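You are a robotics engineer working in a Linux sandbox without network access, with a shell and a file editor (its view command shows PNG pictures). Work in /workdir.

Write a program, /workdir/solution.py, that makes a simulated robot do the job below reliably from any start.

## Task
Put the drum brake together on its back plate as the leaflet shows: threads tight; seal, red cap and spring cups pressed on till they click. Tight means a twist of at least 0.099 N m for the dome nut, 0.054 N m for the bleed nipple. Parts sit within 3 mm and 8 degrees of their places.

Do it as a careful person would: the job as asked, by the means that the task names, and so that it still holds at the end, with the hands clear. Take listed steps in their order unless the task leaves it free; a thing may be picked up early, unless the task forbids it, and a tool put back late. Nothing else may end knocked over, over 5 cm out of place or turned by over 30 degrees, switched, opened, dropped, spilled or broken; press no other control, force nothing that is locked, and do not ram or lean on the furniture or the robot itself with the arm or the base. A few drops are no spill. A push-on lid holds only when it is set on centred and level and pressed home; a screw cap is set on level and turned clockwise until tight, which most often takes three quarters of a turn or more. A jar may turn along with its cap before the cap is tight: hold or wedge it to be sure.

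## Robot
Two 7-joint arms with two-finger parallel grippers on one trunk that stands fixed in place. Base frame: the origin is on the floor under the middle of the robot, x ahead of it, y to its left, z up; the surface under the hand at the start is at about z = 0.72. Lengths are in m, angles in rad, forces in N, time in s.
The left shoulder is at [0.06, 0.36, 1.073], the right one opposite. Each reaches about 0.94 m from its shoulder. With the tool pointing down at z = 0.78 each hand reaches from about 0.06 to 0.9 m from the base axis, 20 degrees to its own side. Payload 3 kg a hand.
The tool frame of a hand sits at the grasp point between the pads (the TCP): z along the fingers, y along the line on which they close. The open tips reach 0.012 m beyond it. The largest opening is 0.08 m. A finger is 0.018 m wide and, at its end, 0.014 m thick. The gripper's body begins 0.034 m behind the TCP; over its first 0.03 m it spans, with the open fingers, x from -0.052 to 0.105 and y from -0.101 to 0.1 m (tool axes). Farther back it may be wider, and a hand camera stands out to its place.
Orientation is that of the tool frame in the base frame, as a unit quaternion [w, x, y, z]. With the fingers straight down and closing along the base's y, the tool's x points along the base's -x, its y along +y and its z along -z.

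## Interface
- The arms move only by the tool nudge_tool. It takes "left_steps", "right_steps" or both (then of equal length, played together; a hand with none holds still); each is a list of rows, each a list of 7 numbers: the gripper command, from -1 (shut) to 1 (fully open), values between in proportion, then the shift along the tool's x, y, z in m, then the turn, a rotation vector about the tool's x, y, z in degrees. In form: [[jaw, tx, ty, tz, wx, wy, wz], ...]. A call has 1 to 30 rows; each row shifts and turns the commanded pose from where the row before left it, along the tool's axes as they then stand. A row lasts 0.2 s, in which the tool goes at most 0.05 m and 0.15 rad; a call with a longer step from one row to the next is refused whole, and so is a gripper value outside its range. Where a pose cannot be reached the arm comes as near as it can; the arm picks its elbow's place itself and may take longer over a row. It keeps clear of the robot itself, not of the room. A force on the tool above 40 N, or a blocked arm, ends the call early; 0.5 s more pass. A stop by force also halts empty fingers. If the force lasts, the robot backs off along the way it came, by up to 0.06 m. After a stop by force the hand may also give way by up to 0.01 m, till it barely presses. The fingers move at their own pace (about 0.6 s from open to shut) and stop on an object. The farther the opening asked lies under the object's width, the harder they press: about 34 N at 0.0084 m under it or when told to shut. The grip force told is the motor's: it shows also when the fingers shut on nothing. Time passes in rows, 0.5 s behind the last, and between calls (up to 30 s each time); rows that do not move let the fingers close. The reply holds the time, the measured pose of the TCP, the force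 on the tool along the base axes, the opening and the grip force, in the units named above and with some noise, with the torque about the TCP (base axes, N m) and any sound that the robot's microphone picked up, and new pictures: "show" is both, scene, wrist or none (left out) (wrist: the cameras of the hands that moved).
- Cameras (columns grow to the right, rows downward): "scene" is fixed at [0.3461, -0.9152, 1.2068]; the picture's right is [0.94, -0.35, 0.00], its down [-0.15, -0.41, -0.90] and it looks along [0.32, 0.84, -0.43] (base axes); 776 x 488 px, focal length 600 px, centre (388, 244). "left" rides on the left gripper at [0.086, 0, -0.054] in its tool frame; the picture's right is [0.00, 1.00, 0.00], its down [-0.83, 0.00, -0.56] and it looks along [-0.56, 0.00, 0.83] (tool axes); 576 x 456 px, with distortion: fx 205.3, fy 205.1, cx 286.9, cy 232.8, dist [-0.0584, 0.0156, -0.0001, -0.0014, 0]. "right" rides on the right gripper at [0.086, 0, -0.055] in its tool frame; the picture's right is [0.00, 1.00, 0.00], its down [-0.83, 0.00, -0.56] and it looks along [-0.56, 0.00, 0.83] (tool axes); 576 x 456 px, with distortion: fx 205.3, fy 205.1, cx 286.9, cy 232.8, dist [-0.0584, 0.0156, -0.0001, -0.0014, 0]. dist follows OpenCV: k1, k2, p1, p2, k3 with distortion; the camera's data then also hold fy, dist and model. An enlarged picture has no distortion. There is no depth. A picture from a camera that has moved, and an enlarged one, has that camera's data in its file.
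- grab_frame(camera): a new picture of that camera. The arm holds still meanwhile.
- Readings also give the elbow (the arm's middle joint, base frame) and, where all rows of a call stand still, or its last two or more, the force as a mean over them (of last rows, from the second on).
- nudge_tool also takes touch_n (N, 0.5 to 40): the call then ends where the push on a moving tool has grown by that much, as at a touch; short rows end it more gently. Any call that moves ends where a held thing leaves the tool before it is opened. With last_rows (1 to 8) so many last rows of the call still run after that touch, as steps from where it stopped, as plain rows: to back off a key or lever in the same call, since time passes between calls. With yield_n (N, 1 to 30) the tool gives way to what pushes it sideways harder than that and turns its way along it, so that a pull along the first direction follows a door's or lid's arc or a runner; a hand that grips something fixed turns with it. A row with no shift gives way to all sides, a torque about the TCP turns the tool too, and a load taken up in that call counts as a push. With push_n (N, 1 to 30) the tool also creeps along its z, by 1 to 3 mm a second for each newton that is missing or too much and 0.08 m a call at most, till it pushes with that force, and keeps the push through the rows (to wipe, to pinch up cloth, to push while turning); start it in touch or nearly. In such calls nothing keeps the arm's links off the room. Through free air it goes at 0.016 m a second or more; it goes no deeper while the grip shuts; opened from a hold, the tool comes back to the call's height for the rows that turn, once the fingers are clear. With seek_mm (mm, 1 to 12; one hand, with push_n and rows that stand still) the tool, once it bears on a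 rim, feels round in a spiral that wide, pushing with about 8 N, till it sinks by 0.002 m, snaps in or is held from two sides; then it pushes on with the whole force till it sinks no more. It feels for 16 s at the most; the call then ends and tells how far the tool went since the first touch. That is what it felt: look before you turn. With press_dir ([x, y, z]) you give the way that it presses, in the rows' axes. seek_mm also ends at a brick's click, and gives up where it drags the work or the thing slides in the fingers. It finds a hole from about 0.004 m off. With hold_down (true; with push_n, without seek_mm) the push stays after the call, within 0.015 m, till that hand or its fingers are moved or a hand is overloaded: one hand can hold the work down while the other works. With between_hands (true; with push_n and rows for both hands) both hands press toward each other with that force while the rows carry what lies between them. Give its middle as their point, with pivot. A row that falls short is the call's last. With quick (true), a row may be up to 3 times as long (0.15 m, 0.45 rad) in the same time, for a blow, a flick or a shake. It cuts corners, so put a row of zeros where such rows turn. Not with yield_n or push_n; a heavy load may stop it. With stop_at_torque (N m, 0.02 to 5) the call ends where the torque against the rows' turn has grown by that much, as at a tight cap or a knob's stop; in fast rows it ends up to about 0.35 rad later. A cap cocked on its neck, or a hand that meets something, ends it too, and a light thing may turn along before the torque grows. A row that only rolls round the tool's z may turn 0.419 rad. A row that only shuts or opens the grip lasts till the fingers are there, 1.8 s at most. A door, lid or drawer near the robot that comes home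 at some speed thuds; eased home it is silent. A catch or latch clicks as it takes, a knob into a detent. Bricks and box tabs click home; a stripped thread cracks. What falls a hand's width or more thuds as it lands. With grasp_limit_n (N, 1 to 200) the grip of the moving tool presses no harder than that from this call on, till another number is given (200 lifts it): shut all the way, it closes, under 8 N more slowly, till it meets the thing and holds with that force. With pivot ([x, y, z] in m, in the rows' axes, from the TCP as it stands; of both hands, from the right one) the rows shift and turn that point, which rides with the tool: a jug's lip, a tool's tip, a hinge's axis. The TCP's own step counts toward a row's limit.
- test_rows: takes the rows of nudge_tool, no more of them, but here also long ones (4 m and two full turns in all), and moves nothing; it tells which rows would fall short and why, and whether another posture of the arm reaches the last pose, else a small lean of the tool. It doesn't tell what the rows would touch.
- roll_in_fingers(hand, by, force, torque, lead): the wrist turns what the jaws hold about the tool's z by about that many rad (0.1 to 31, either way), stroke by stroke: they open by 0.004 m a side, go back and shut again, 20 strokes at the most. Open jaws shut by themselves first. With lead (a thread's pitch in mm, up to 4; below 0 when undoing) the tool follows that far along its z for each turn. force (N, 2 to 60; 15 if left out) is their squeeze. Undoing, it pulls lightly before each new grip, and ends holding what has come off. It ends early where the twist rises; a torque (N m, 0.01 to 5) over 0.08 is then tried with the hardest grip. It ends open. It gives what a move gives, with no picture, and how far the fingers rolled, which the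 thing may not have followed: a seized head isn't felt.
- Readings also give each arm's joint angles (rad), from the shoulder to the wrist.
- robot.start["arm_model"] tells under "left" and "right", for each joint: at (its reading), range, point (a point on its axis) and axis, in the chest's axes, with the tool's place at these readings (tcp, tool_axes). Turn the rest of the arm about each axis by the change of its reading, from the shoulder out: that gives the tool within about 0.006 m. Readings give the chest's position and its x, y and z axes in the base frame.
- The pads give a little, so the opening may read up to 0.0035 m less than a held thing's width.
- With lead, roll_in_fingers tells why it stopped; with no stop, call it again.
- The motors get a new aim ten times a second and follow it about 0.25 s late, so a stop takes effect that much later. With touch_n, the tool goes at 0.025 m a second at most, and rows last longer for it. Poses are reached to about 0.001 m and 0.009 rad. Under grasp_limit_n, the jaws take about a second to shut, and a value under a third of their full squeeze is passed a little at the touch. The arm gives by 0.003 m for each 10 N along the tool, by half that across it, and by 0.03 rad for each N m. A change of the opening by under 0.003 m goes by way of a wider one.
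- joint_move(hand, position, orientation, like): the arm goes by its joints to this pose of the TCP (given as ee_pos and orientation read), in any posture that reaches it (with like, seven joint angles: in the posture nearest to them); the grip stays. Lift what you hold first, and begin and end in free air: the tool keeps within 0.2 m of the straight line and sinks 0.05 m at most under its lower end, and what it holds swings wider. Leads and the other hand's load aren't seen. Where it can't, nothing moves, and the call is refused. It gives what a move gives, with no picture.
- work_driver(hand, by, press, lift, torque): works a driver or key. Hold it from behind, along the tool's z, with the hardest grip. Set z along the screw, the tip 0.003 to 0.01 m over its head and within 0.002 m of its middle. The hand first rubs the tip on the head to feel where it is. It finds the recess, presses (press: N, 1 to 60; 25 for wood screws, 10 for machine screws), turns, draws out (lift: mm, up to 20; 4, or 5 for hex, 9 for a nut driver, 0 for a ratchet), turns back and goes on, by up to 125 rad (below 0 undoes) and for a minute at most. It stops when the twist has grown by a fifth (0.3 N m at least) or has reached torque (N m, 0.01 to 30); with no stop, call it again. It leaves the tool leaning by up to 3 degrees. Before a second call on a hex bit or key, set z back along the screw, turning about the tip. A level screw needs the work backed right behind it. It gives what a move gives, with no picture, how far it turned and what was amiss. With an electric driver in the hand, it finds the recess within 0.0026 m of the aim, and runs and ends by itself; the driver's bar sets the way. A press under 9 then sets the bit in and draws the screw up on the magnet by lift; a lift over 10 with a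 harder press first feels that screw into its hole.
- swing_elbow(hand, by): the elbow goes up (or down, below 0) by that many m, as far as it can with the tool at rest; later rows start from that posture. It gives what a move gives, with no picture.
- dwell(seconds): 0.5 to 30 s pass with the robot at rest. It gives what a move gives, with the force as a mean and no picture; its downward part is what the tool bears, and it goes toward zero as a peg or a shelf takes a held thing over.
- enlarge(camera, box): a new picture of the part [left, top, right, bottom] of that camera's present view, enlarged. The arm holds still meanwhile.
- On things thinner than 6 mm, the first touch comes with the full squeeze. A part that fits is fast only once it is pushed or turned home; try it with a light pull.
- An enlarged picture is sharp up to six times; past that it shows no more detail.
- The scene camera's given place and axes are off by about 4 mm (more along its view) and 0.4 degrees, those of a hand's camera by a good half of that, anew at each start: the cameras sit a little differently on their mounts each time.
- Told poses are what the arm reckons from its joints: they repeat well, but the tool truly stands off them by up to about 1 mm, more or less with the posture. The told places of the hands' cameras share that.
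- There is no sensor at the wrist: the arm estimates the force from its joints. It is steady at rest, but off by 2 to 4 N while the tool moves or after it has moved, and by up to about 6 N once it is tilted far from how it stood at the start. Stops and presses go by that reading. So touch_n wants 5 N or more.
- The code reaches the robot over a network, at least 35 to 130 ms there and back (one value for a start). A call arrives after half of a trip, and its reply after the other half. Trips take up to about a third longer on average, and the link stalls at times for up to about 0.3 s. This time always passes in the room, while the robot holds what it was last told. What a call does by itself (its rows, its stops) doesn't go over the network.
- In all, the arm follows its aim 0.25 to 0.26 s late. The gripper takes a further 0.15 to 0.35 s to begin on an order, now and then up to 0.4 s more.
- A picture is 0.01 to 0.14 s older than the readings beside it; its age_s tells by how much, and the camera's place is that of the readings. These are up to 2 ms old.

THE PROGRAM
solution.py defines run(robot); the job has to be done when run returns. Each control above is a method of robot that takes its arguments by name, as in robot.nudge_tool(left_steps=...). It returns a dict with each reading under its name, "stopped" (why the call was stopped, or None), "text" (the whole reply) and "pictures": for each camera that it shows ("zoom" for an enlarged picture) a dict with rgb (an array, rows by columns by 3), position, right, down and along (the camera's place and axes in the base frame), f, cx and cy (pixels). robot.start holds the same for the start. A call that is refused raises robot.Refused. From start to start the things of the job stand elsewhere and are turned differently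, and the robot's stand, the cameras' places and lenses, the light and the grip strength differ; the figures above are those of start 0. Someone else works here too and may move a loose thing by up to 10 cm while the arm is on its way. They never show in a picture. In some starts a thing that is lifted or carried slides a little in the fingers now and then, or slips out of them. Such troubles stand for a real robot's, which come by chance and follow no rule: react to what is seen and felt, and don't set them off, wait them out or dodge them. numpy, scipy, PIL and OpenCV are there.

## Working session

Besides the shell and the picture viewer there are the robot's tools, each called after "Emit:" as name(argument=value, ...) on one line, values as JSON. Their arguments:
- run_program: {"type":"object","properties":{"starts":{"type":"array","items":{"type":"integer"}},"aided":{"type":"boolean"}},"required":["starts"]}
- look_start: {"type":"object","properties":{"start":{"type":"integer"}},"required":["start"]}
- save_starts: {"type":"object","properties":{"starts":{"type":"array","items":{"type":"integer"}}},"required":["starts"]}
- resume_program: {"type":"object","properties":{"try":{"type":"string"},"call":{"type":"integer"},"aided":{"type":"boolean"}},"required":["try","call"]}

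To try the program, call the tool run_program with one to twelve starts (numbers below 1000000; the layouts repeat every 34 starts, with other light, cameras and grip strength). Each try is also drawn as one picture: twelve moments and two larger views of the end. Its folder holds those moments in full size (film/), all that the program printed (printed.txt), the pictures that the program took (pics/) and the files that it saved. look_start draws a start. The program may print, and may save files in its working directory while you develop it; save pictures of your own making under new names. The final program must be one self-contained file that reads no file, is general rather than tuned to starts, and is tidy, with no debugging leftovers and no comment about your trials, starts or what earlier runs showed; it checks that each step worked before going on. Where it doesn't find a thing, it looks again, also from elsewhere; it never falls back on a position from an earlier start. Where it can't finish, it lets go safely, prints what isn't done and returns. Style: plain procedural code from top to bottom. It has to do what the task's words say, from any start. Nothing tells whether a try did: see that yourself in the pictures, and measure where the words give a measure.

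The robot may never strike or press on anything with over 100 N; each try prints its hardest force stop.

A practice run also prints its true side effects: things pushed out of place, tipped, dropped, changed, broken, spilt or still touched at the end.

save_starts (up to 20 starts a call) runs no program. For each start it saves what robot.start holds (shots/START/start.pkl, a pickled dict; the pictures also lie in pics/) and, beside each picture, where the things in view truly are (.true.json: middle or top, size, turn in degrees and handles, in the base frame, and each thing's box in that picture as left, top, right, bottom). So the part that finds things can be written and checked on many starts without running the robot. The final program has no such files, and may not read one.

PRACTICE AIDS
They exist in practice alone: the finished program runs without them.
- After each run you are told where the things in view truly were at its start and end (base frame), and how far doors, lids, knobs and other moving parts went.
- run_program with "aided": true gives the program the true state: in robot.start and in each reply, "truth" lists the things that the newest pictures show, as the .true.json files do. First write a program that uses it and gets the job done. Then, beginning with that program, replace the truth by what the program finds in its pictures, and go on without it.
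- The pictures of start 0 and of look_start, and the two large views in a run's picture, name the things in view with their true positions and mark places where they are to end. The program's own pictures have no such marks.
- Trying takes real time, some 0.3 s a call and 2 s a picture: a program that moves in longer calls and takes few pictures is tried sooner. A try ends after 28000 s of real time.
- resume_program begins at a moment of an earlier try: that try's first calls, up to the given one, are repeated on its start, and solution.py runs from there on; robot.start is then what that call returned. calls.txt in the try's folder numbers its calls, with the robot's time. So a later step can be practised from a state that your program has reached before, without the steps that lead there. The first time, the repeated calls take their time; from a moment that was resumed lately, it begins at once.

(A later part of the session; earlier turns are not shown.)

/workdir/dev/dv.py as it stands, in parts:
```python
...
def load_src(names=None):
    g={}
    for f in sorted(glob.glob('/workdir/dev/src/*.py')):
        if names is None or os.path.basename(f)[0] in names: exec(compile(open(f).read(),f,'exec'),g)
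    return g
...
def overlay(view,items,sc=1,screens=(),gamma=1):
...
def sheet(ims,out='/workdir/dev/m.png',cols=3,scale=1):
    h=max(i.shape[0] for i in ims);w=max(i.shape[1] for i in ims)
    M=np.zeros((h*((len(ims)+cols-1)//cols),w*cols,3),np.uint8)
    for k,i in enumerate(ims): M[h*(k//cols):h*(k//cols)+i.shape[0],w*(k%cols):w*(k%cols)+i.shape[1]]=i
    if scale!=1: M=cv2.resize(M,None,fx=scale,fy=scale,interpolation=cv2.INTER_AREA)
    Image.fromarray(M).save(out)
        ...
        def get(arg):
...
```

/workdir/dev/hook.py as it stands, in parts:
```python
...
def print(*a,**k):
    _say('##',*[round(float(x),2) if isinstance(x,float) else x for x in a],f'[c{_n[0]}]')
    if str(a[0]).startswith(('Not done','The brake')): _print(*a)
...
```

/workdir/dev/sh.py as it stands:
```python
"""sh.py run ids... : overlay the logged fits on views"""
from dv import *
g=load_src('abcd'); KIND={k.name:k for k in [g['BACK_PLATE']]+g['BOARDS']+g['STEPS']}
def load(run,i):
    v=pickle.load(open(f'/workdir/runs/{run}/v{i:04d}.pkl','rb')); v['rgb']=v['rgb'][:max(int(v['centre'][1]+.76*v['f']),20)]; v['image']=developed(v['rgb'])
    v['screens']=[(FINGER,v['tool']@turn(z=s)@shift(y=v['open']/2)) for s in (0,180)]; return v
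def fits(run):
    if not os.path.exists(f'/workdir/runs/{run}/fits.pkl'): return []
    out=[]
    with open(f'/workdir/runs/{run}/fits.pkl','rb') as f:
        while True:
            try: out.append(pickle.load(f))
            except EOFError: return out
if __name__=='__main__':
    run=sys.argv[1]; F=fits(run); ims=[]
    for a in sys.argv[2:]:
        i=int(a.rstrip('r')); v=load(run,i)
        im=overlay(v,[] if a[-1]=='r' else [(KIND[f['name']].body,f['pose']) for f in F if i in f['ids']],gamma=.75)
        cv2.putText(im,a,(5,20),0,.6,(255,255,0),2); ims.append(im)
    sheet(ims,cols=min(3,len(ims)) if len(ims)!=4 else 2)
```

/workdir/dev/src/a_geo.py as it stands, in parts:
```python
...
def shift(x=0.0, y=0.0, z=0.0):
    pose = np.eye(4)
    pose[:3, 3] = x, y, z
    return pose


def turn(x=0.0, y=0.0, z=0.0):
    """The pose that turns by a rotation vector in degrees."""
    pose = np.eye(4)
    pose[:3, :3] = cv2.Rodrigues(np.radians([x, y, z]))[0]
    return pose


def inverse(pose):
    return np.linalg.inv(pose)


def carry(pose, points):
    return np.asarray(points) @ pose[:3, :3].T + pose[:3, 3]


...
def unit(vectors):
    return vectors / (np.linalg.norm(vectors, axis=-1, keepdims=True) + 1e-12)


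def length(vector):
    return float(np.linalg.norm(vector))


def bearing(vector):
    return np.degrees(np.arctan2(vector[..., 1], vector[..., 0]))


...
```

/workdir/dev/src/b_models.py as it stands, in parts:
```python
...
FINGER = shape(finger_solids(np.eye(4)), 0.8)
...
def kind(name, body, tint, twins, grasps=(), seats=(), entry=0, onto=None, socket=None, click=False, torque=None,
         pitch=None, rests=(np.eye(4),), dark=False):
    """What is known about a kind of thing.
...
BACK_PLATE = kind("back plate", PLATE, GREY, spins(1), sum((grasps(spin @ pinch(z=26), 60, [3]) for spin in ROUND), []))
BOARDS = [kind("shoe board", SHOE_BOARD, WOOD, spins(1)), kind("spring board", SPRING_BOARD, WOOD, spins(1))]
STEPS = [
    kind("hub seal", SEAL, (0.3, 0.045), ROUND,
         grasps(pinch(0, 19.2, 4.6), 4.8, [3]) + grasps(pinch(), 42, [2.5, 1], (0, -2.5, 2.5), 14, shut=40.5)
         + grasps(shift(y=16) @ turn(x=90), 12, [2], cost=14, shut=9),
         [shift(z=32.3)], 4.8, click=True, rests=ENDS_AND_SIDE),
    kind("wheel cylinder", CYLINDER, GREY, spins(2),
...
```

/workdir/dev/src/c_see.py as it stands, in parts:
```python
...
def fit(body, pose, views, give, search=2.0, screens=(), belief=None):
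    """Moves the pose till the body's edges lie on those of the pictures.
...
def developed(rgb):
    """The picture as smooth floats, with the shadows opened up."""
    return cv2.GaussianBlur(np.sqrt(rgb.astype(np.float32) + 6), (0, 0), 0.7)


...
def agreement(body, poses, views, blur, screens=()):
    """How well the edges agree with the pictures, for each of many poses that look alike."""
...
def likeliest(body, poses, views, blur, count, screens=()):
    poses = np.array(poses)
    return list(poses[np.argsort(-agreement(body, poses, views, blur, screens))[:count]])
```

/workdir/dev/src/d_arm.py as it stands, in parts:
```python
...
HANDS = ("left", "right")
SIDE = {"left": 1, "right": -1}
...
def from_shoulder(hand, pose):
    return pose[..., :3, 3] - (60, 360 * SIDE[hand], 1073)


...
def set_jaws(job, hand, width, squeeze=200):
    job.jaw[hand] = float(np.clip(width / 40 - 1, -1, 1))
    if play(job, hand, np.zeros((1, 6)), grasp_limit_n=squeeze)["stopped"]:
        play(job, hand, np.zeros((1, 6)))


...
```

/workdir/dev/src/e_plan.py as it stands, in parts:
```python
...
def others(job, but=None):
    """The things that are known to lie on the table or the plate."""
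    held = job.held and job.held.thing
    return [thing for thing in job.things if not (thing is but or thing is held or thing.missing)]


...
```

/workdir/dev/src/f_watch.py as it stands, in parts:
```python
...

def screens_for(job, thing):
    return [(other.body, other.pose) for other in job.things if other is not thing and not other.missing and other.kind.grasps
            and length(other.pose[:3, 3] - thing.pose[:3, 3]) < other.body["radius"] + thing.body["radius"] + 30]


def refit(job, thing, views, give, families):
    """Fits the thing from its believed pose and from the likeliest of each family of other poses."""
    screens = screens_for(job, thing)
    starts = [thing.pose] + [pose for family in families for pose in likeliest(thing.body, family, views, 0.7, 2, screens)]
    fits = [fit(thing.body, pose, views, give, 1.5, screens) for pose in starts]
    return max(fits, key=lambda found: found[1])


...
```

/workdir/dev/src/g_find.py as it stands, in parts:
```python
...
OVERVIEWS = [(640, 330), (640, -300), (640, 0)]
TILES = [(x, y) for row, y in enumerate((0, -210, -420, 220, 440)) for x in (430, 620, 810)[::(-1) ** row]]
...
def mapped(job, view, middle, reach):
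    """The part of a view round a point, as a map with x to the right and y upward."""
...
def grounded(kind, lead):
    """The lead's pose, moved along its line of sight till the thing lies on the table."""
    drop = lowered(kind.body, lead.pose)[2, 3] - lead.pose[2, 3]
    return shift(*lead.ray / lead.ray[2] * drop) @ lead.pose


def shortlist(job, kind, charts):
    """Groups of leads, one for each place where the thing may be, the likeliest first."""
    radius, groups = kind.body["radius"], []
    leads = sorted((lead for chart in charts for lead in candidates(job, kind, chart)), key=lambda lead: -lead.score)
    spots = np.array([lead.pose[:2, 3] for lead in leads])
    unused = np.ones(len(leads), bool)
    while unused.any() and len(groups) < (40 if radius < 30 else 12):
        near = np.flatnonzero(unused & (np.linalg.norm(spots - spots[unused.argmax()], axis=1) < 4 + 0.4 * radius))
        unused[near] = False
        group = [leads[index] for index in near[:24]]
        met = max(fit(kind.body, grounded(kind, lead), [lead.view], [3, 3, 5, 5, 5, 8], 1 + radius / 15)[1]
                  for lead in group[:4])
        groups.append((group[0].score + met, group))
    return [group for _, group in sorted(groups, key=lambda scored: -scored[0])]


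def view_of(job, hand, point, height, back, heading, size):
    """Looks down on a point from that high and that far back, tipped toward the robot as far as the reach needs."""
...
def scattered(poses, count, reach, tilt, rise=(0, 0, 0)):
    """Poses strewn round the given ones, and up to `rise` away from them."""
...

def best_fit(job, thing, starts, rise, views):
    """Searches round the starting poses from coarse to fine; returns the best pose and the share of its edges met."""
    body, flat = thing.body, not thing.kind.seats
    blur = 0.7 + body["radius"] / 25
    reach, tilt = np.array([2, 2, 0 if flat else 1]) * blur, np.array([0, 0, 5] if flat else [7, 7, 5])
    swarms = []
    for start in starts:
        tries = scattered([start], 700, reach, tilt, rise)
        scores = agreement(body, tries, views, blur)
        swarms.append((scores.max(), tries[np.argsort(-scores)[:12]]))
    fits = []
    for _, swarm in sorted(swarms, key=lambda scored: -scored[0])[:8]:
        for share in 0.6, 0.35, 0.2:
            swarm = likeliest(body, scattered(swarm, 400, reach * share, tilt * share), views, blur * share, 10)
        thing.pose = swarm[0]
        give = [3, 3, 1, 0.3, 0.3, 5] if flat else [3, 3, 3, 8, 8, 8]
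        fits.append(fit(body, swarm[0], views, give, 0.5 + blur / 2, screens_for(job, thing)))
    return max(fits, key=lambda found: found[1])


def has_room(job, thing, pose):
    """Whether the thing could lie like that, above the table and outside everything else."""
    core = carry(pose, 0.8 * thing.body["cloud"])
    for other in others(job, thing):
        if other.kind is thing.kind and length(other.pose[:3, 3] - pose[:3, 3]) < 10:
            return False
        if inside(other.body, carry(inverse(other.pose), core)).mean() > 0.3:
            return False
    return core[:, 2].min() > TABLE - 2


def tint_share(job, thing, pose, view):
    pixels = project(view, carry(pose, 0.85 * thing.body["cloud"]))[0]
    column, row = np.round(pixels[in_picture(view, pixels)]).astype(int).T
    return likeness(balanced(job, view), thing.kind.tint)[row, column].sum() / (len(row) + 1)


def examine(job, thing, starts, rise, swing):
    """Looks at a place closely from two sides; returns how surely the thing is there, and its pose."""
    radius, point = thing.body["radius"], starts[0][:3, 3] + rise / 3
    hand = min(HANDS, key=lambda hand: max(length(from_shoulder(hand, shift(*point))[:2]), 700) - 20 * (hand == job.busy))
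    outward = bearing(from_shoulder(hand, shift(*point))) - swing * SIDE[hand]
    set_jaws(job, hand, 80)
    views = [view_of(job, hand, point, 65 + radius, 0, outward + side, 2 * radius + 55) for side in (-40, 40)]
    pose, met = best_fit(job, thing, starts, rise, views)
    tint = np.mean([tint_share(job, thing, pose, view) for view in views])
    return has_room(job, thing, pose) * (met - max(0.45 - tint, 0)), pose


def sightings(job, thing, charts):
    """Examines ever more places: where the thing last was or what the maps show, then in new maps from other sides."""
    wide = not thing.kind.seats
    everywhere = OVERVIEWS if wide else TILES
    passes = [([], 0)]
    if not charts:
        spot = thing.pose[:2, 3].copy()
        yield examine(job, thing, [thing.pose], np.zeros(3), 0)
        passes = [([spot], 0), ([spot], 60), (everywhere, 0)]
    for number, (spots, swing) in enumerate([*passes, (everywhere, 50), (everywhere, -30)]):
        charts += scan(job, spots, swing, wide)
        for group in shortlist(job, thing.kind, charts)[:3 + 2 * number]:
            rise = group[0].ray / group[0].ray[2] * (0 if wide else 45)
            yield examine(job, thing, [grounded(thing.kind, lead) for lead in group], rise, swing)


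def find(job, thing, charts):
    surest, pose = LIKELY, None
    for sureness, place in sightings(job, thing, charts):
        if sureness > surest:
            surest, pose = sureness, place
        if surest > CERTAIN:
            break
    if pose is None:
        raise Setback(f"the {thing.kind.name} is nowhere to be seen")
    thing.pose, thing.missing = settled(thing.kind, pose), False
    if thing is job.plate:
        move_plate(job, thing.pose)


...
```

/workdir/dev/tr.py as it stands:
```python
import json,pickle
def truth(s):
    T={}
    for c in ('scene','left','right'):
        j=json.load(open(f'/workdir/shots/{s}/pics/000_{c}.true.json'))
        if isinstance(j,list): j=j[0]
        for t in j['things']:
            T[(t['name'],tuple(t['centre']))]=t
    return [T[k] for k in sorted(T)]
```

```bash
cd /workdir/dev; for s in 1 17 18 7; do echo "--- $s"; grep 'exam \(dome\|spring cup\|adjus\)\|found \(dome\|spring cup\|adjus\)' ../runs/020_start$s/log.txt | cut -c1-150; done
```

```text
--- 1
   exam adjuster strut v[108, 110] sure 0.70 met 0.70 tint 0.71 at [689.8 211.2 731.7] up [ 0.01 -0.05  1.  ] 2.1s
   exam adjuster strut v[115, 118] sure 0.00 met 0.42 tint 0.22 at [ 559.4 -267.   728.7] up [-0.04  0.12  0.99] 1.6s
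#> found adjuster strut [689.8 211.2 733.4] up [ 0.01 -0.05  1.  ] 0.70 [c118]
   exam spring cup v[201, 203] sure 0.58 met 0.58 tint 0.53 at [ 594.8 -231.2  738.7] up [0. 0. 1.] 2.0s
   exam spring cup v[206, 208] sure 0.60 met 0.60 tint 0.52 at [ 594.8 -293.   738.6] up [0. 0. 1.] 1.9s
   exam spring cup v[212, 214] sure 0.00 met 0.35 tint 0.72 at [781.2 125.8 736.8] up [-0.02  1.   -0.  ] 1.0s
#> found spring cup [ 594.8 -293.   738.6] up [-0. -0.  1.] 0.60 [c214]
   exam spring cup v[218, 220] sure 0.59 met 0.59 tint 0.54 at [ 594.9 -231.1  738.7] up [0. 0. 1.] 1.9s
   exam spring cup v[224, 226] sure 0.59 met 0.59 tint 0.75 at [781.8 126.7 734. ] up [0.24 0.97 0.  ] 0.9s
   exam spring cup v[231, 234] sure 0.23 met 0.23 tint 0.53 at [ 516.8 -296.6  744.9] up [ 0.21  0.96 -0.19] 1.9s
#> found spring cup [ 594.9 -231.1  738.7] up [-0. -0.  1.] 0.59 [c234]
   exam dome nut v[238, 241] sure 0.60 met 0.60 tint 0.77 at [485.7  57.7 729. ] up [ 0.01 -0.    1.  ] 2.4s
   exam dome nut v[246, 249] sure 0.00 met 0.29 tint 0.32 at [ 718.5 -192.3  726. ] up [-0.    0.97 -0.25] 1.7s
   exam dome nut v[253, 256] sure 0.00 met 0.25 tint 0.31 at [ 711.8 -195.1  731.5] up [ 0.17  0.99 -0.  ] 2.1s
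#> found dome nut [485.7  57.7 728.5] up [-0.  0.  1.] 0.60 [c256]
   exam dome nut v[260, 263] sure 0.00 met 0.53 tint 0.77 at [485.5  57.8 728.8] up [ 0.01 -0.01  1.  ] 2.3s
   exam dome nut v[268, 271] sure 0.00 met 0.27 tint 0.29 at [ 715.6 -195.6  732.4] up [ 0.17  0.97 -0.16] 1.8s
   exam dome nut v[275, 278] sure 0.00 met 0.23 tint 0.33 at [ 711.8 -195.   731. ] up [-0.14  0.99  0.05] 2.3s
#> NOT found dome nut
--- 17
   exam adjuster strut v[121, 124] sure 0.66 met 0.66 tint 0.60 at [631.7 119.9 745.8] up [-0.09  0.03  1.  ] 1.6s
   exam adjuster strut v[128, 131] sure 0.18 met 0.30 tint 0.32 at [573.3 373.3 740.2] up [-0.17 -0.05  0.98] 1.6s
#> found adjuster strut [631.7 119.9 746.7] up [-0.09  0.03  1.  ] 0.66 [c131]
   exam spring cup v[244, 247] sure 0.59 met 0.59 tint 0.68 at [ 594.9 -381.5  739.3] up [-0.  0.  1.] 2.0s
   exam spring cup v[251, 254] sure 0.61 met 0.61 tint 0.68 at [ 594.7 -443.1  739. ] up [-0. -0.  1.] 1.8s
   exam spring cup v[258, 261] sure 0.08 met 0.24 tint 0.29 at [ 727.1 -163.9  735.5] up [ 0.11  0.9  -0.43] 1.9s
#> found spring cup [ 594.7 -443.1  739. ] up [0. 0. 1.] 0.61 [c261]
   exam spring cup v[265, 268] sure 0.62 met 0.62 tint 0.68 at [ 595.1 -381.2  738.8] up [ 0. -0.  1.] 2.0s
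   exam spring cup v[272, 275] sure 0.21 met 0.21 tint 0.58 at [ 733.5 -165.3  736. ] up [-0.06  0.98 -0.2 ] 2.0s
   exam spring cup v[280, 283] sure 0.18 met 0.18 tint 0.93 at [ 513.  -456.5  730.2] up [0.33 0.89 0.31] 1.2s
#> found spring cup [ 595.1 -381.2  738.8] up [-0.  0.  1.] 0.62 [c283]
   exam dome nut v[287, 290] sure 0.58 met 0.58 tint 0.51 at [ 716.3 -182.8  726.8] up [ 0.    1.   -0.03] 2.1s
   exam dome nut v[294, 297] sure 0.30 met 0.30 tint 0.67 at [ 648.8 -220.3  727.8] up [-0.13  0.88 -0.46] 2.3s
   exam dome nut v[301, 304] sure 0.00 met 0.24 tint 0.44 at [ 715.7 -349.1  728.3] up [0.08 0.98 0.16] 1.8s
#> found dome nut [ 716.3 -182.8  727.1] up [-0.  1.  0.] 0.58 [c304]
   exam dome nut v[308, 311] sure 0.33 met 0.33 tint 0.73 at [ 645.9 -219.1  731.7] up [ 0.51 -0.11  0.85] 2.4s
   exam dome nut v[315, 318] sure 0.00 met 0.22 tint 0.45 at [ 715.4 -348.8  729.3] up [0.12 0.98 0.13] 1.9s
   exam dome nut v[322, 325] sure 0.21 met 0.25 tint 0.41 at [ 639.4 -218.2  728.6] up [0.1  0.99 0.03] 0.3s
#> found dome nut [ 645.9 -219.1  731.4] up [ 0.51 -0.11  0.85] 0.33 [c325]
--- 18
   exam adjuster strut v[114, 117] sure 0.59 met 0.59 tint 0.66 at [755.2 106.1 732.8] up [0.   0.15 0.99] 1.4s
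   exam adjuster strut v[121, 124] sure 0.21 met 0.41 tint 0.25 at [553.4 312.4 733.6] up [ 0.02  0.95 -0.33] 1.6s
#> found adjuster strut [755.2 106.1 733.3] up [0.   0.15 0.99] 0.59 [c124]
   exam spring cup v[221, 224] sure 0.62 met 0.62 tint 0.62 at [ 595.9 -343.6  739.6] up [ 0.01 -0.    1.  ] 1.9s
   exam spring cup v[228, 231] sure 0.54 met 0.54 tint 0.64 at [ 595.8 -281.9  740. ] up [ 0. -0.  1.] 1.9s
   exam spring cup v[236, 238] sure 0.04 met 0.24 tint 0.25 at [715.6 476.  735. ] up [-0.12  0.95  0.28] 1.0s
#> found spring cup [ 595.9 -343.6  739.6] up [-0.  0.  1.] 0.62 [c238]
   exam spring cup v[243, 246] sure 0.50 met 0.50 tint 0.64 at [ 596.3 -281.5  739.4] up [ 0.   -0.01  1.  ] 1.8s
   exam spring cup v[251, 253] sure 0.21 met 0.25 tint 0.41 at [726.6 477.6 731.5] up [-0.07  0.96  0.27] 1.1s
   exam spring cup v[258, 261] sure 0.22 met 0.23 tint 0.44 at [ 881.1 -298.7  728.5] up [-0.1   0.98 -0.16] 1.3s
#> found spring cup [ 596.3 -281.5  739.4] up [-0.  0.  1.] 0.50 [c261]
   exam dome nut v[265, 268] sure 0.68 met 0.68 tint 0.69 at [ 795.3 -226.3  730.7] up [-0.   -0.01  1.  ] 2.2s
   exam dome nut v[272, 275] sure 0.49 met 0.49 tint 0.46 at [ 615.5 -118.   727. ] up [-0.01  1.   -0.  ] 1.4s
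   exam dome nut v[279, 282] sure 0.59 met 0.59 tint 0.65 at [ 618.1 -111.2  727.4] up [-0.01  1.   -0.02] 2.2s
#> found dome nut [ 795.3 -226.3  730.7] up [0. 0. 1.] 0.68 [c282]
   exam dome nut v[286, 289] sure 0.52 met 0.52 tint 0.47 at [ 615.4 -118.   727.8] up [-0.    1.   -0.01] 1.7s
   exam dome nut v[293, 296] sure 0.56 met 0.56 tint 0.65 at [ 618.5 -110.9  726.3] up [-0.01  1.   -0.01] 2.4s
   exam dome nut v[300, 303] sure 0.11 met 0.28 tint 0.28 at [ 622.4 -174.8  738.9] up [-0.07 -0.18  0.98] 2.2s
#> found dome nut [ 618.5 -110.9  727.1] up [0. 1. 0.] 0.56 [c303]
--- 7
   exam adjuster strut v[123, 126] sure 0.40 met 0.40 tint 0.55 at [512.1 132.5 737.2] up [0.14 0.68 0.72] 1.5s
   exam adjuster strut v[130, 133] sure 0.00 met 0.39 tint 0.40 at [557.4 406.3 727.5] up [0.   0.02 1.  ] 1.9s
   exam adjuster strut v[138, 141] sure 0.20 met 0.38 tint 0.27 at [493.6 203.8 728.4] up [ 0.01  0.94 -0.35] 2.2s
#> found adjuster strut [512.1 132.5 737.9] up [0.14 0.68 0.72] 0.40 [c141]
   exam spring cup v[233, 235] sure 0.54 met 0.54 tint 0.68 at [ 545.3 -393.2  739.1] up [0.   0.01 1.  ] 2.0s
   exam spring cup v[238, 240] sure 0.54 met 0.54 tint 0.68 at [ 545.4 -331.2  739. ] up [0.01 0.01 1.  ] 1.8s
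   exam spring cup v[243, 245] sure 0.22 met 0.22 tint 0.75 at [ 541.4 -431.1  734.5] up [-0.2   0.93  0.32] 0.6s
#> found spring cup [ 545.4 -331.2  739. ] up [-0. -0.  1.] 0.54 [c245]
   exam spring cup v[248, 250] sure 0.55 met 0.55 tint 0.68 at [ 545.6 -393.3  738.9] up [0.01 0.   1.  ] 2.1s
   exam spring cup v[253, 255] sure 0.23 met 0.23 tint 0.78 at [ 546.7 -431.3  735.2] up [0.09 0.94 0.32] 0.7s
   exam spring cup v[258, 260] sure 0.22 met 0.22 tint 0.54 at [ 883.6 -171.7  732.5] up [0.06 0.95 0.3 ] 1.4s
#> found spring cup [ 545.6 -393.3  738.9] up [-0. -0.  1.] 0.55 [c260]
   exam dome nut v[263, 265] sure 0.53 met 0.53 tint 0.66 at [ 741.  -459.4  729.6] up [0.01 0.01 1.  ] 2.0s
   exam dome nut v[268, 270] sure 0.56 met 0.56 tint 0.70 at [ 432.3 -133.6  729.6] up [ 0.01 -0.    1.  ] 2.1s
   exam dome nut v[274, 276] sure 0.00 met 0.27 tint 0.52 at [ 737.9 -461.6  724. ] up [-0.26  0.96  0.01] 1.6s
#> found dome nut [ 432.3 -133.6  728.5] up [-0.  0.  1.] 0.56 [c276]
   exam dome nut v[279, 281] sure 0.54 met 0.54 tint 0.69 at [ 741.2 -459.6  729.2] up [ 0.01 -0.    1.  ] 2.3s
   exam dome nut v[284, 286] sure 0.26 met 0.26 tint 0.51 at [ 736.7 -457.   728.7] up [ 0.08  0.99 -0.06] 1.6s
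   exam dome nut v[289, 291] sure -0.11 met 0.22 tint 0.12 at [ 916.6 -175.7  725.6] up [0.07 0.96 0.26] 1.5s
#> found dome nut [ 741.2 -459.6  728.5] up [-0.  0.  1.] 0.54 [c291]
```

```bash
cd /workdir/dev; cat > s2.py <<'EOF'
"""s2.py run:id[r] ... : overlay logged fits, several runs"""
from sh import *
ims=[]
for a in sys.argv[1:]:
    run,ids=a.split(':'); F=fits(run)
    for x in ids.split(','):
        i=int(x.rstrip('r')); v=load(run,i)
        im=overlay(v,[] if x[-1]=='r' else [(KIND[f['name']].body,f['pose']) for f in F if i in f['ids']],gamma=.75)
        cv2.putText(im,run[-2:]+':'+x,(5,20),0,.6,(255,255,0),2); ims.append(im)
sheet(ims,cols=min(3,len(ims)) if len(ims)!=4 else 2,scale=1 if len(ims)<=6 else .8)
EOF
python3 s2.py 020_start1:224,226 020_start17:308,311 020_start18:286,289,293 020_start7:123,126
```

```text
(no output)
```

View /workdir/dev/m.png

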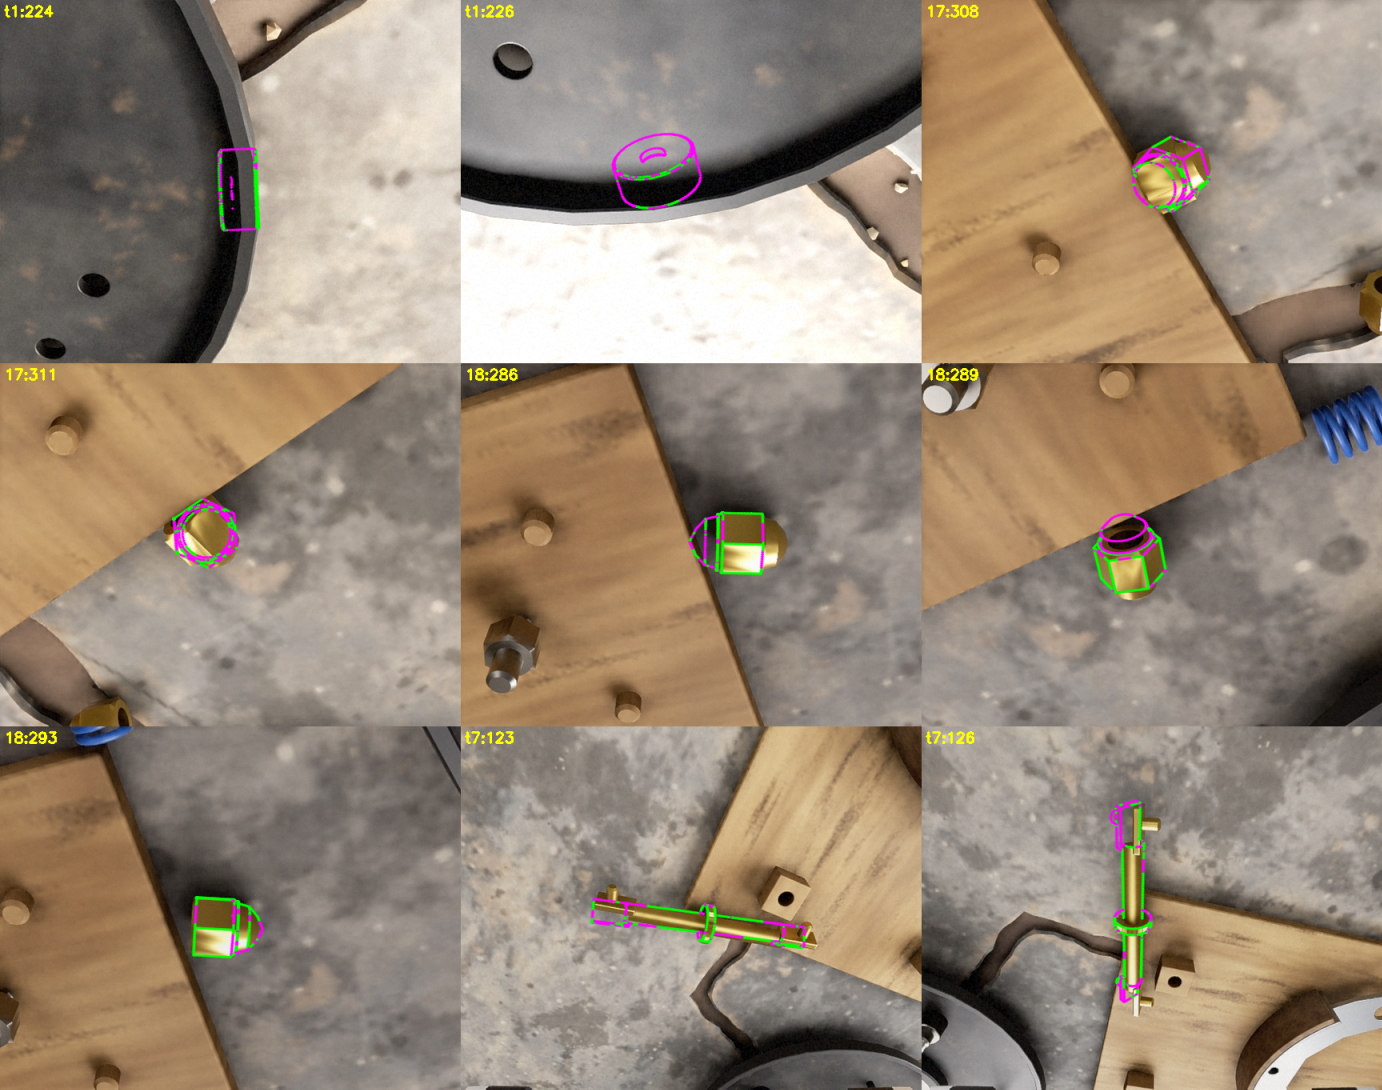

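```bash
cd /workdir/dev; cat > off.py <<'EOF'
"""offline harness for new-style runs"""
import pickle,sys,glob,os,time
import numpy as np, cv2
from dv import load_src,overlay,sheet
from tr import truth
G=load_src(); globals().update({k:v for k,v in G.items() if not k.startswith('__')})
np.set_printoptions(precision=2,suppress=True,linewidth=170)
KIND={k.name:k for k in [BACK_PLATE]+BOARDS+STEPS}; NM={'back plate':'brake back plate'}
def load(run,i):
    v=pickle.load(open(f'/workdir/runs/{run}/v{i:04d}.pkl','rb')); v['image']=developed(v['rgb']); v['id']=i
    v['screens']=[(FINGER,v['tool']@turn(z=s)@shift(y=v['open']/2)) for s in (0,180)]; return v
def fits(run):
    out=[]
    if os.path.exists(f'/workdir/runs/{run}/fits.pkl'):
        with open(f'/workdir/runs/{run}/fits.pkl','rb') as f:
            while True:
                try: out.append(pickle.load(f))
                except EOFError: break
    return out
def ids(run): return sorted(int(f[-8:-4]) for f in glob.glob(f'/workdir/runs/{run}/v*.pkl'))
def job_at(v):
    things=[SimpleNamespace(kind=KIND[n],body=KIND[n].body,pose=p,seat=None,missing=m) for n,p,s,m in v['state']]
    for t,(n,p,s,m) in zip(things,v['state']):
        if s: t.seat=inverse(things[0].pose)@p
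    return SimpleNamespace(things=things,plate=things[0],held=None,white=v['white'],failures=[],busy=v['hand'])
def err(run,name,pose):
    T=truth(int(run.split('start')[1])%34); P=KIND[name].body['points']; mid=carry(pose,(P.min(0)+P.max(0))/2)
    es=[mid-np.array(t['centre'])*1e3 for t in T if t['name']==NM.get(name,name)]
    return min(es,key=length) if es else np.full(3,np.nan)
def tiles(run,job):
    vs=[load(run,i) for i in ids(run)[:40]]; k=[i for i,v in enumerate(vs) if v['white']][0]
    k=[i for i,v in enumerate(vs) if v['pose'][2,3]>1150][0]
    return [mapped(job,v,s,380) for v,s in zip(vs[k:k+3],OVERVIEWS)],[mapped(job,v,s,230) for v,s in zip(vs[k+3:k+18],TILES)]
EOF
cat > t31.py <<'EOF'
from off import *
run,vid,name=sys.argv[1],int(sys.argv[2]),sys.argv[3]
job=job_at(load(run,vid)); ov,ch=tiles(run,job)
for k,g in enumerate(shortlist(job,KIND[name],ch)[:40]):
    p=grounded(KIND[name],g[0]); print(k,p[:3,3].round(),f'{g[0].score:.2f}',len(g),err(run,name,p).round(),p[2,:3].round(1))
EOF
python3 t31.py 020_start1 260 'dome nut' | head -14
```

```text
0 [477.  56. 728.] 0.55 24 [-9. -2.  0.] [0. 0. 1.]
1 [ 719. -196.  727.] 0.41 11 [ 47. -48. -10.] [0. 1. 0.]
2 [ 708. -196.  728.] 0.47 24 [ 36. -48.  -8.] [0. 0. 1.]
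3 [ 585. -232.  728.] 0.46 24 [-87. -84.  -8.] [0. 0. 1.]
4 [ 586. -297.  728.] 0.45 24 [ -86. -149.   -8.] [0. 0. 1.]
5 [ 662. -152.  728.] 0.43 13 [-10.  -4.  -8.] [0. 0. 1.]
6 [563. 294. 728.] 0.38 24 [ 77. 236.   0.] [0. 0. 1.]
7 [ 507. -117.  728.] 0.30 24 [-165.   31.   -8.] [0. 0. 1.]
8 [952. 254. 727.] 0.32 5 [280. 402. -10.] [0. 1. 0.]
9 [ 682. -147.  727.] 0.32 14 [ 10.   1. -10.] [0. 1. 0.]
10 [ 696. -369.  728.] 0.33 24 [  24. -221.   -8.] [0. 0. 1.]
11 [ 671. -149.  727.] 0.34 7 [ -1.  -1. -10.] [0. 1. 0.]
12 [633. 500. 728.] 0.38 24 [147. 442.   0.] [0. 0. 1.]
13 [676. 310. 728.] 0.35 24 [190. 252.   0.] [0. 0. 1.]
```

```bash
cd /workdir/dev; python3 - <<'EOF'
from tr import truth
for s in range(20):
    print(s,'; '.join(f"{t['name'].split()[-1]} t{t['tilt']} z{t['centre'][2]*1e3:.0f}" for t in truth(s) if t['tilt'] not in (0,) and not (t['name']=='brake shoe' and t['tilt']==180) or t['name']=='adjuster strut'))
EOF
python3 s2.py 020_start17:308r,311r,294r,297r
```

```text
0 strut t50 z729
1 strut t0 z731
2 strut t3 z738
3 strut t0 z731; shoe t14 z738
4 strut t0 z731
5 strut t0 z737
6 strut t135 z740
7 strut t99 z739
8 strut t0 z740
9 strut t18 z745
10 strut t15 z744
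11 strut t63 z738
12 strut t0 z746
13 strut t0 z746
14 strut t50 z729; nipple t90 z726
15 strut t36 z738
16 strut t3 z738
17 strut t5 z745; nut t90 z728; nut t90 z727
18 strut t0 z731; shoe t1 z745; nut t90 z727; spring t90 z726
19 strut t63 z729; shoe t1 z745
```

View /workdir/dev/m.png

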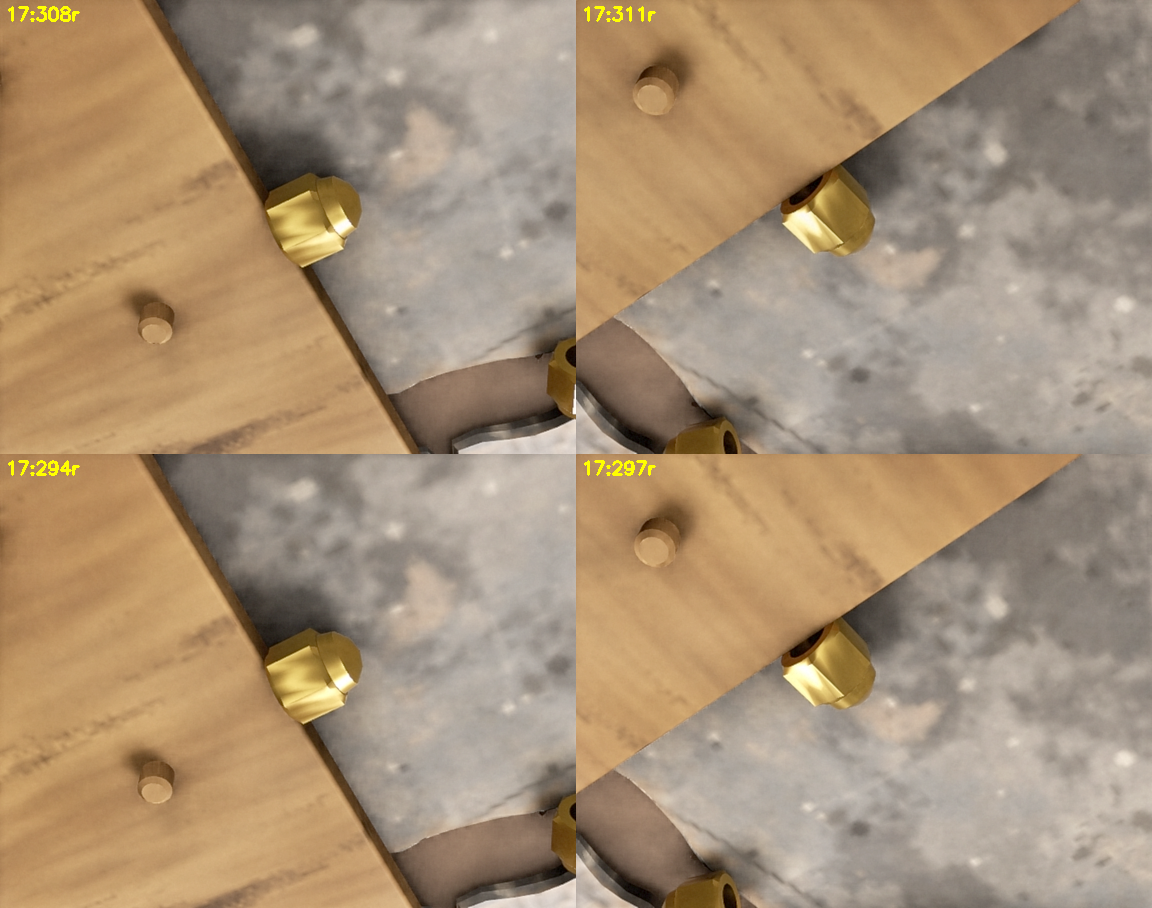

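```bash
cd /workdir/dev; python3 - <<'EOF'
s=open('src/g_find.py').read()
a=s.index('def best_fit('); b=s.index('def has_room(')
s=s[:a]+'''def close_fits(job, thing, starts, rise, views):
    """Searches round the starting poses from coarse to fine; returns the best few poses."""
    body, flat = thing.body, not thing.kind.seats
    blur = 0.7 + body["radius"] / 25
    reach, tilt = np.array([2, 2, 0 if flat else 1]) * blur, np.array([0, 0, 5] if flat else [7, 7, 5])
    swarms = []
    for start in starts:
        tries = scattered([start], 700 if len(starts) < 40 else 300, reach, tilt, rise)
        scores = agreement(body, tries, views, blur)
        swarms.append((scores.max(), tries[np.argsort(-scores)[:12]]))
    poses = []
    for _, swarm in sorted(swarms, key=lambda scored: -scored[0])[:8]:
        for share in 0.6, 0.35, 0.2:
            swarm = likeliest(body, scattered(swarm, 400, reach * share, tilt * share), views, blur * share, 10)
        give = [3, 3, 1, 0.3, 0.3, 5] if flat else [3, 3, 3, 8, 8, 8]
        poses.append(fit(body, swarm[0], views, give, 0.5 + blur / 2, screens_for(job, thing, swarm[0]))[0])
    return poses


def turnabouts(kind, pose):
    """Other ways in which a part might lie at about the same place."""
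    if len(kind.twins) <= 2:
        return [pose @ turn(x=roll) for roll in range(0, 360, 20)]
    ends = [pose @ shift(z=z) @ turn(x=roll) for z in range(-8, 9, 4) for roll in (0, 180)]
    return ends + [shift(*pose[:3, 3]) @ turn(z=yaw) @ turn(x=tilt) @ turn(z=spin)
                   for tilt in (0, 30, 60, 90, 120, 180) for yaw in range(0, 360, 20 if tilt % 180 else 360)
                   for spin in ((0, 30) if len(kind.twins) == 6 else (0,))]


'''+s[b:]
a=s.index('def examine('); b=s.index('def sightings(')
s=s[:a]+'''def sureness(job, thing, pose, views):
    """How well the pictures bear out the pose, by edges and by colour."""
    met = fit(thing.body, pose, views, [0.01] * 6, 0.3)[1]
    tint = np.mean([tint_share(job, thing, pose, view) for view in views])
    return has_room(job, thing, pose) * (met + 0.2 * (min(tint, 0.7) - 0.6) - max(0.35 - tint, 0))


def best_fit(job, thing, starts, rise, views):
    rated = [(sureness(job, thing, pose, views), pose) for pose in close_fits(job, thing, starts, rise, views)]
    sure, pose = max(rated, key=lambda found: found[0])
    if thing.kind.seats and sure > 0.15:
        poses = close_fits(job, thing, turnabouts(thing.kind, pose), np.zeros(3), views)
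        rated += [(sureness(job, thing, pose, views), pose) for pose in poses]
    return max(rated, key=lambda found: found[0])


def examine(job, thing, starts, rise, swing):
    """Looks at a place closely from two sides; returns how surely the thing is there, and its pose."""
    radius, point = thing.body["radius"], starts[0][:3, 3] + rise / 3
    hand = min(HANDS, key=lambda hand: max(length(from_shoulder(hand, shift(*point))[:2]), 700) - 20 * (hand == job.busy))
    outward = bearing(from_shoulder(hand, shift(*point))) - swing * SIDE[hand]
    set_jaws(job, hand, 80)
    views = [view_of(job, hand, point, 65 + radius, 0, outward + side, 2 * radius + 55) for side in (-40, 40)]
    return best_fit(job, thing, starts, rise, views)


'''+s[b:]
s=s.replace('''    while unused.any() and len(groups) < (40''','''    rays, eyes = unit(np.array([lead.ray for lead in leads])), np.array([lead.view["pose"][:3, 3] for lead in leads])
    for known in others(job) if kind.seats else []:
        aside = np.linalg.norm(np.cross(known.pose[:3, 3] - eyes, rays), axis=1)
        unused &= (aside > 0.3 * (radius + known.body["radius"])) | (known.body["radius"] > 1.5 * radius + 10)
    while unused.any() and len(groups) < (40''')
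s=s.replace("[:3 + 2 * number]","[:5 + 2 * number]").replace("for sureness, place in","for sure, place in").replace("""        if sureness > surest:
            surest, pose = sureness, place""","""        if sure > surest:
            surest, pose = sure, place""")
open('src/g_find.py','w').write(s)
s=open('src/f_watch.py').read()
a=s.index('def screens_for('); b=s.index('def refit(')
s=s[:a]+'''def screens_for(job, thing, pose):
    """The other things that may hide a part of the thing in this pose."""
    return [(other.body, other.pose) for other in job.things
            if other is not thing and not other.missing and other.kind.grasps
            and length(other.pose[:3, 3] - pose[:3, 3]) < other.body["radius"] + thing.body["radius"] + 30]


'''+s[b:]
s=s.replace("screens = screens_for(job, thing)\n","screens = screens_for(job, thing, thing.pose)\n")
open('src/f_watch.py','w').write(s)
EOF
cat > t32.py <<'EOF'
from off import *
out=[]
for run in sys.argv[2:]:
    for f in fits(run):
        if f['by']!='examine': continue
        views=[load(run,i) for i in f['ids']]; job=job_at(views[0]); th=[t for t in job.things if t.kind.name==f['name'] and t.missing][0]
        t=time.process_time(); sure,pose=best_fit(job,th,f['starts'],f['rise'],views)
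        out.append(dict(run=run,ids=f['ids'],name=f['name'],sure=sure,pose=pose,old=f['sure'],e=err(run,f['name'],pose),e0=err(run,f['name'],f['pose']),tint=np.mean([tint_share(job,th,pose,v) for v in views]),cpu=time.process_time()-t))
pickle.dump(out,open(sys.argv[1],'wb'))
EOF
cat > t33.py <<'EOF'
import pickle,numpy as np
R=pickle.load(open('/tmp/a.pkl','rb'))+pickle.load(open('/tmp/b.pkl','rb'))
for n in dict.fromkeys(r['name'] for r in R):
    v=[r for r in R if r['name']==n]; L=lambda r:np.linalg.norm(r['e'])
    print(n,f"cpu {np.mean([r['cpu'] for r in v]):.1f}")
    print('   true ',' '.join(f"{r['sure']:.2f}"+(f"({r['run'][9:]}:{r['ids'][0]})" if r['sure']<.52 else '') for r in sorted(v,key=lambda r:r['sure']) if L(r)<4))
    print('   false',' '.join(f"{r['sure']:.2f}({r['run'][9:]}:{r['ids'][0]} e{L(r):.0f})" for r in sorted(v,key=lambda r:-r['sure']) if not L(r)<4 and r['sure']>.25))
EOF
export OMP_NUM_THREADS=1 OPENBLAS_NUM_THREADS=1
(python3 t32.py /tmp/a.pkl 020_start1 020_start17 020_start2 020_start4 & python3 t32.py /tmp/b.pkl 020_start18 020_start7 020_start5 020_start14; wait); python3 t33.py
```

```text
Still running in the background as job /tmp/bash_jobs.1000/f5e52876ed00 (pid 6152).
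```

```bash
cat /tmp/bash_jobs.1000/f5e52876ed00/stdout /tmp/bash_jobs.1000/f5e52876ed00/stderr
```

```text
back plate cpu 3.7
   true  0.60 0.66 0.71 0.72 0.73 0.74 0.74 0.76
   false 
spring board cpu 3.8
   true  0.55 0.58
   false 0.67(17:54 enan) 0.65(18:54 enan) 0.60(4:54 enan) 0.60(14:54 enan) 0.60(2:54 enan) 0.58(1:54 enan) 0.38(17:60 enan) 0.38(4:60 enan) 0.37(14:60 enan) 0.35(5:60 e593) 0.32(18:60 enan) 0.32(7:60 e571)
shoe board cpu 2.8
   true  0.58 0.62 0.63 0.69 0.74 0.75
   false 0.75(7:66 enan) 0.71(5:65 enan) 0.33(2:72 e589) 0.26(4:71 e504)
brake shoe cpu 5.3
   true  0.00(1:91) 0.00(2:94) 0.00(14:91) 0.67 0.68 0.68 0.69 0.69 0.71 0.71 0.72 0.72 0.72 0.72 0.73 0.74 0.74 0.74 0.75 0.75 0.76 0.76 0.77 0.77 0.78 0.79 0.81
   false 0.36(18:92 e11) 0.36(4:93 e21) 0.32(7:100 e16) 0.29(17:99 e11)
anchor link cpu 5.5
   true  0.57 0.60 0.66 0.72 0.75 0.77 0.80 0.83
   false 0.41(4:106 e607) 0.41(14:102 e70) 0.30(2:105 e147) 0.27(1:102 e228) 0.25(7:116 e660)
adjuster strut cpu 6.4
   true  0.58 0.61 0.61 0.63 0.67 0.70 0.72
   false 0.40(7:123 e4) 0.33(5:120 e162) 0.30(2:120 e179) 0.30(4:117 e303) 0.29(18:121 e259)
wheel cylinder cpu 5.6
   true  0.26(2:135) 0.59 0.62 0.64 0.67 0.68 0.69 0.69 0.76
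   false 
hub seal cpu 3.3
   true  0.63 0.64 0.66 0.67 0.68 0.68 0.77 0.80
   false 
steady spring cpu 4.1
   true  0.00(1:176) 0.00(2:202) 0.00(4:180) 0.00(7:213) 0.00(14:187) 0.51(18:187) 0.54 0.55 0.56 0.56 0.56 0.56 0.57 0.57 0.58 0.59 0.59 0.59 0.60 0.60 0.60 0.63 0.64 0.64 0.65 0.66 0.67 0.67 0.68 0.69 0.70 0.71 0.72 0.73 0.74 0.76 0.76 0.76
   false 0.37(5:205 e854)
dust cap cpu 4.7
   true  0.67 0.74 0.75 0.76 0.76 0.77 0.77 0.88 0.88 0.88 0.89 0.90
   false 
spring cup cpu 4.9
   true  0.52(18:243) 0.55 0.55 0.56 0.56 0.57 0.58 0.58 0.59 0.59 0.60 0.60 0.61 0.61 0.61 0.62 0.63 0.63 0.63 0.64 0.65 0.66 0.66 0.66 0.66
   false 0.37(5:263 e847) 0.36(5:248 e847) 0.35(14:239 e310) 0.35(1:224 e405) 0.35(1:212 e407) 0.34(14:229 e311) 0.32(4:221 e240) 0.30(17:272 e263) 0.29(14:245 e336) 0.29(2:244 e220) 0.27(2:258 e221) 0.26(2:265 e43) 0.26(17:258 e263) 0.25(7:243 e39)
dome nut cpu 5.6
   true  0.00(2:307) 0.00(14:271) 0.47(7:274) 0.54 0.56 0.56 0.57 0.58 0.58 0.58 0.58 0.60 0.60 0.61 0.62 0.63 0.63 0.64 0.65 0.66 0.67 0.67 0.67 0.68 0.68 0.69 0.70 0.70 0.72
   false 0.34(17:322 e6) 0.34(17:308 e5) 0.31(17:294 e4)
bleed nipple cpu 6.7
   true  0.56 0.58 0.58 0.59 0.59 0.61 0.62 0.65 0.66 0.69 0.75 0.77
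   false 0.32(5:317 e771) 0.32(7:305 e635) 0.25(17:343 e133)
```

```bash
cd /workdir/dev; cat > t34.py <<'EOF'
from off import *
R=pickle.load(open('/tmp/a.pkl','rb'))+pickle.load(open('/tmp/b.pkl','rb'))
ims=[]
r=[r for r in R if r['run']=='020_start7' and r['ids'][0]==123][0]
views=[load(r['run'],i) for i in r['ids']]; job=job_at(views[0]); th=[t for t in job.things if t.kind.name==r['name'] and t.missing][0]
res=[]
for roll in range(0,360,20):
  for dx in (-3,0,3):
    p,m=fit(th.body,r['pose']@shift(dx)@turn(x=roll),views,[3,3,3,8,8,8],2.5); res.append((sureness(job,th,p,views),roll,dx,p))
res.sort(key=lambda x:-x[0])
for x in res[:6]: print(round(x[0],2),x[1],x[2],x[3][2,:3],err(r['run'],r['name'],x[3]))
ims+=[overlay(v,[(th.body,res[0][3])],gamma=.75) for v in views]
r=[r for r in R if r['run']=='020_start17' and r['ids'][0]==308][0]
views=[load(r['run'],i) for i in r['ids']]; job=job_at(views[0]); th=[t for t in job.things if t.kind.name==r['name'] and t.missing][0]
res=[]
for yaw in range(0,360,15):
  for spin in (0,15,30,45):
    p,m=fit(th.body,shift(648,-216,728)@turn(z=yaw)@turn(x=90)@turn(z=spin),views,[3,3,3,8,8,8],1.5); res.append((sureness(job,th,p,views),yaw,spin,p))
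res.sort(key=lambda x:-x[0])
for x in res[:6]: print(round(x[0],2),x[1],x[2],x[3][2,:3],err(r['run'],r['name'],x[3]))
ims+=[overlay(v,[(th.body,res[0][3])],gamma=.75) for v in views]
sheet(ims,cols=2)
EOF
python3 t34.py
```

```text
0.55 200 0 [ 0.04 -0.99 -0.14] [-0.75  0.03 -0.35]
0.55 220 -3 [ 0.04 -0.99 -0.14] [-0.76  0.02 -0.31]
0.52 220 0 [ 0.06 -0.99 -0.15] [-0.75  0.07 -1.45]
0.51 220 3 [ 0.07 -0.99 -0.15] [-0.82  0.05 -1.68]
0.51 240 -3 [ 0.06 -0.99 -0.14] [-0.74  0.07 -1.44]
0.48 200 -3 [ 0.06 -0.98 -0.16] [ 1.04  0.43 -1.43]
0.55 195 15 [ 0.41  0.91 -0.04] [-0.42  0.31 -0.21]
0.55 195 30 [ 0.41  0.91 -0.04] [-0.42  0.33 -0.23]
0.55 180 15 [ 0.41  0.91 -0.04] [-0.43  0.29 -0.17]
0.55 180 30 [ 0.41  0.91 -0.04] [-0.43  0.29 -0.17]
0.55 165 15 [ 0.41  0.91 -0.05] [-0.44  0.25 -0.12]
0.55 165 30 [ 0.41  0.91 -0.05] [-0.44  0.26 -0.14]
```

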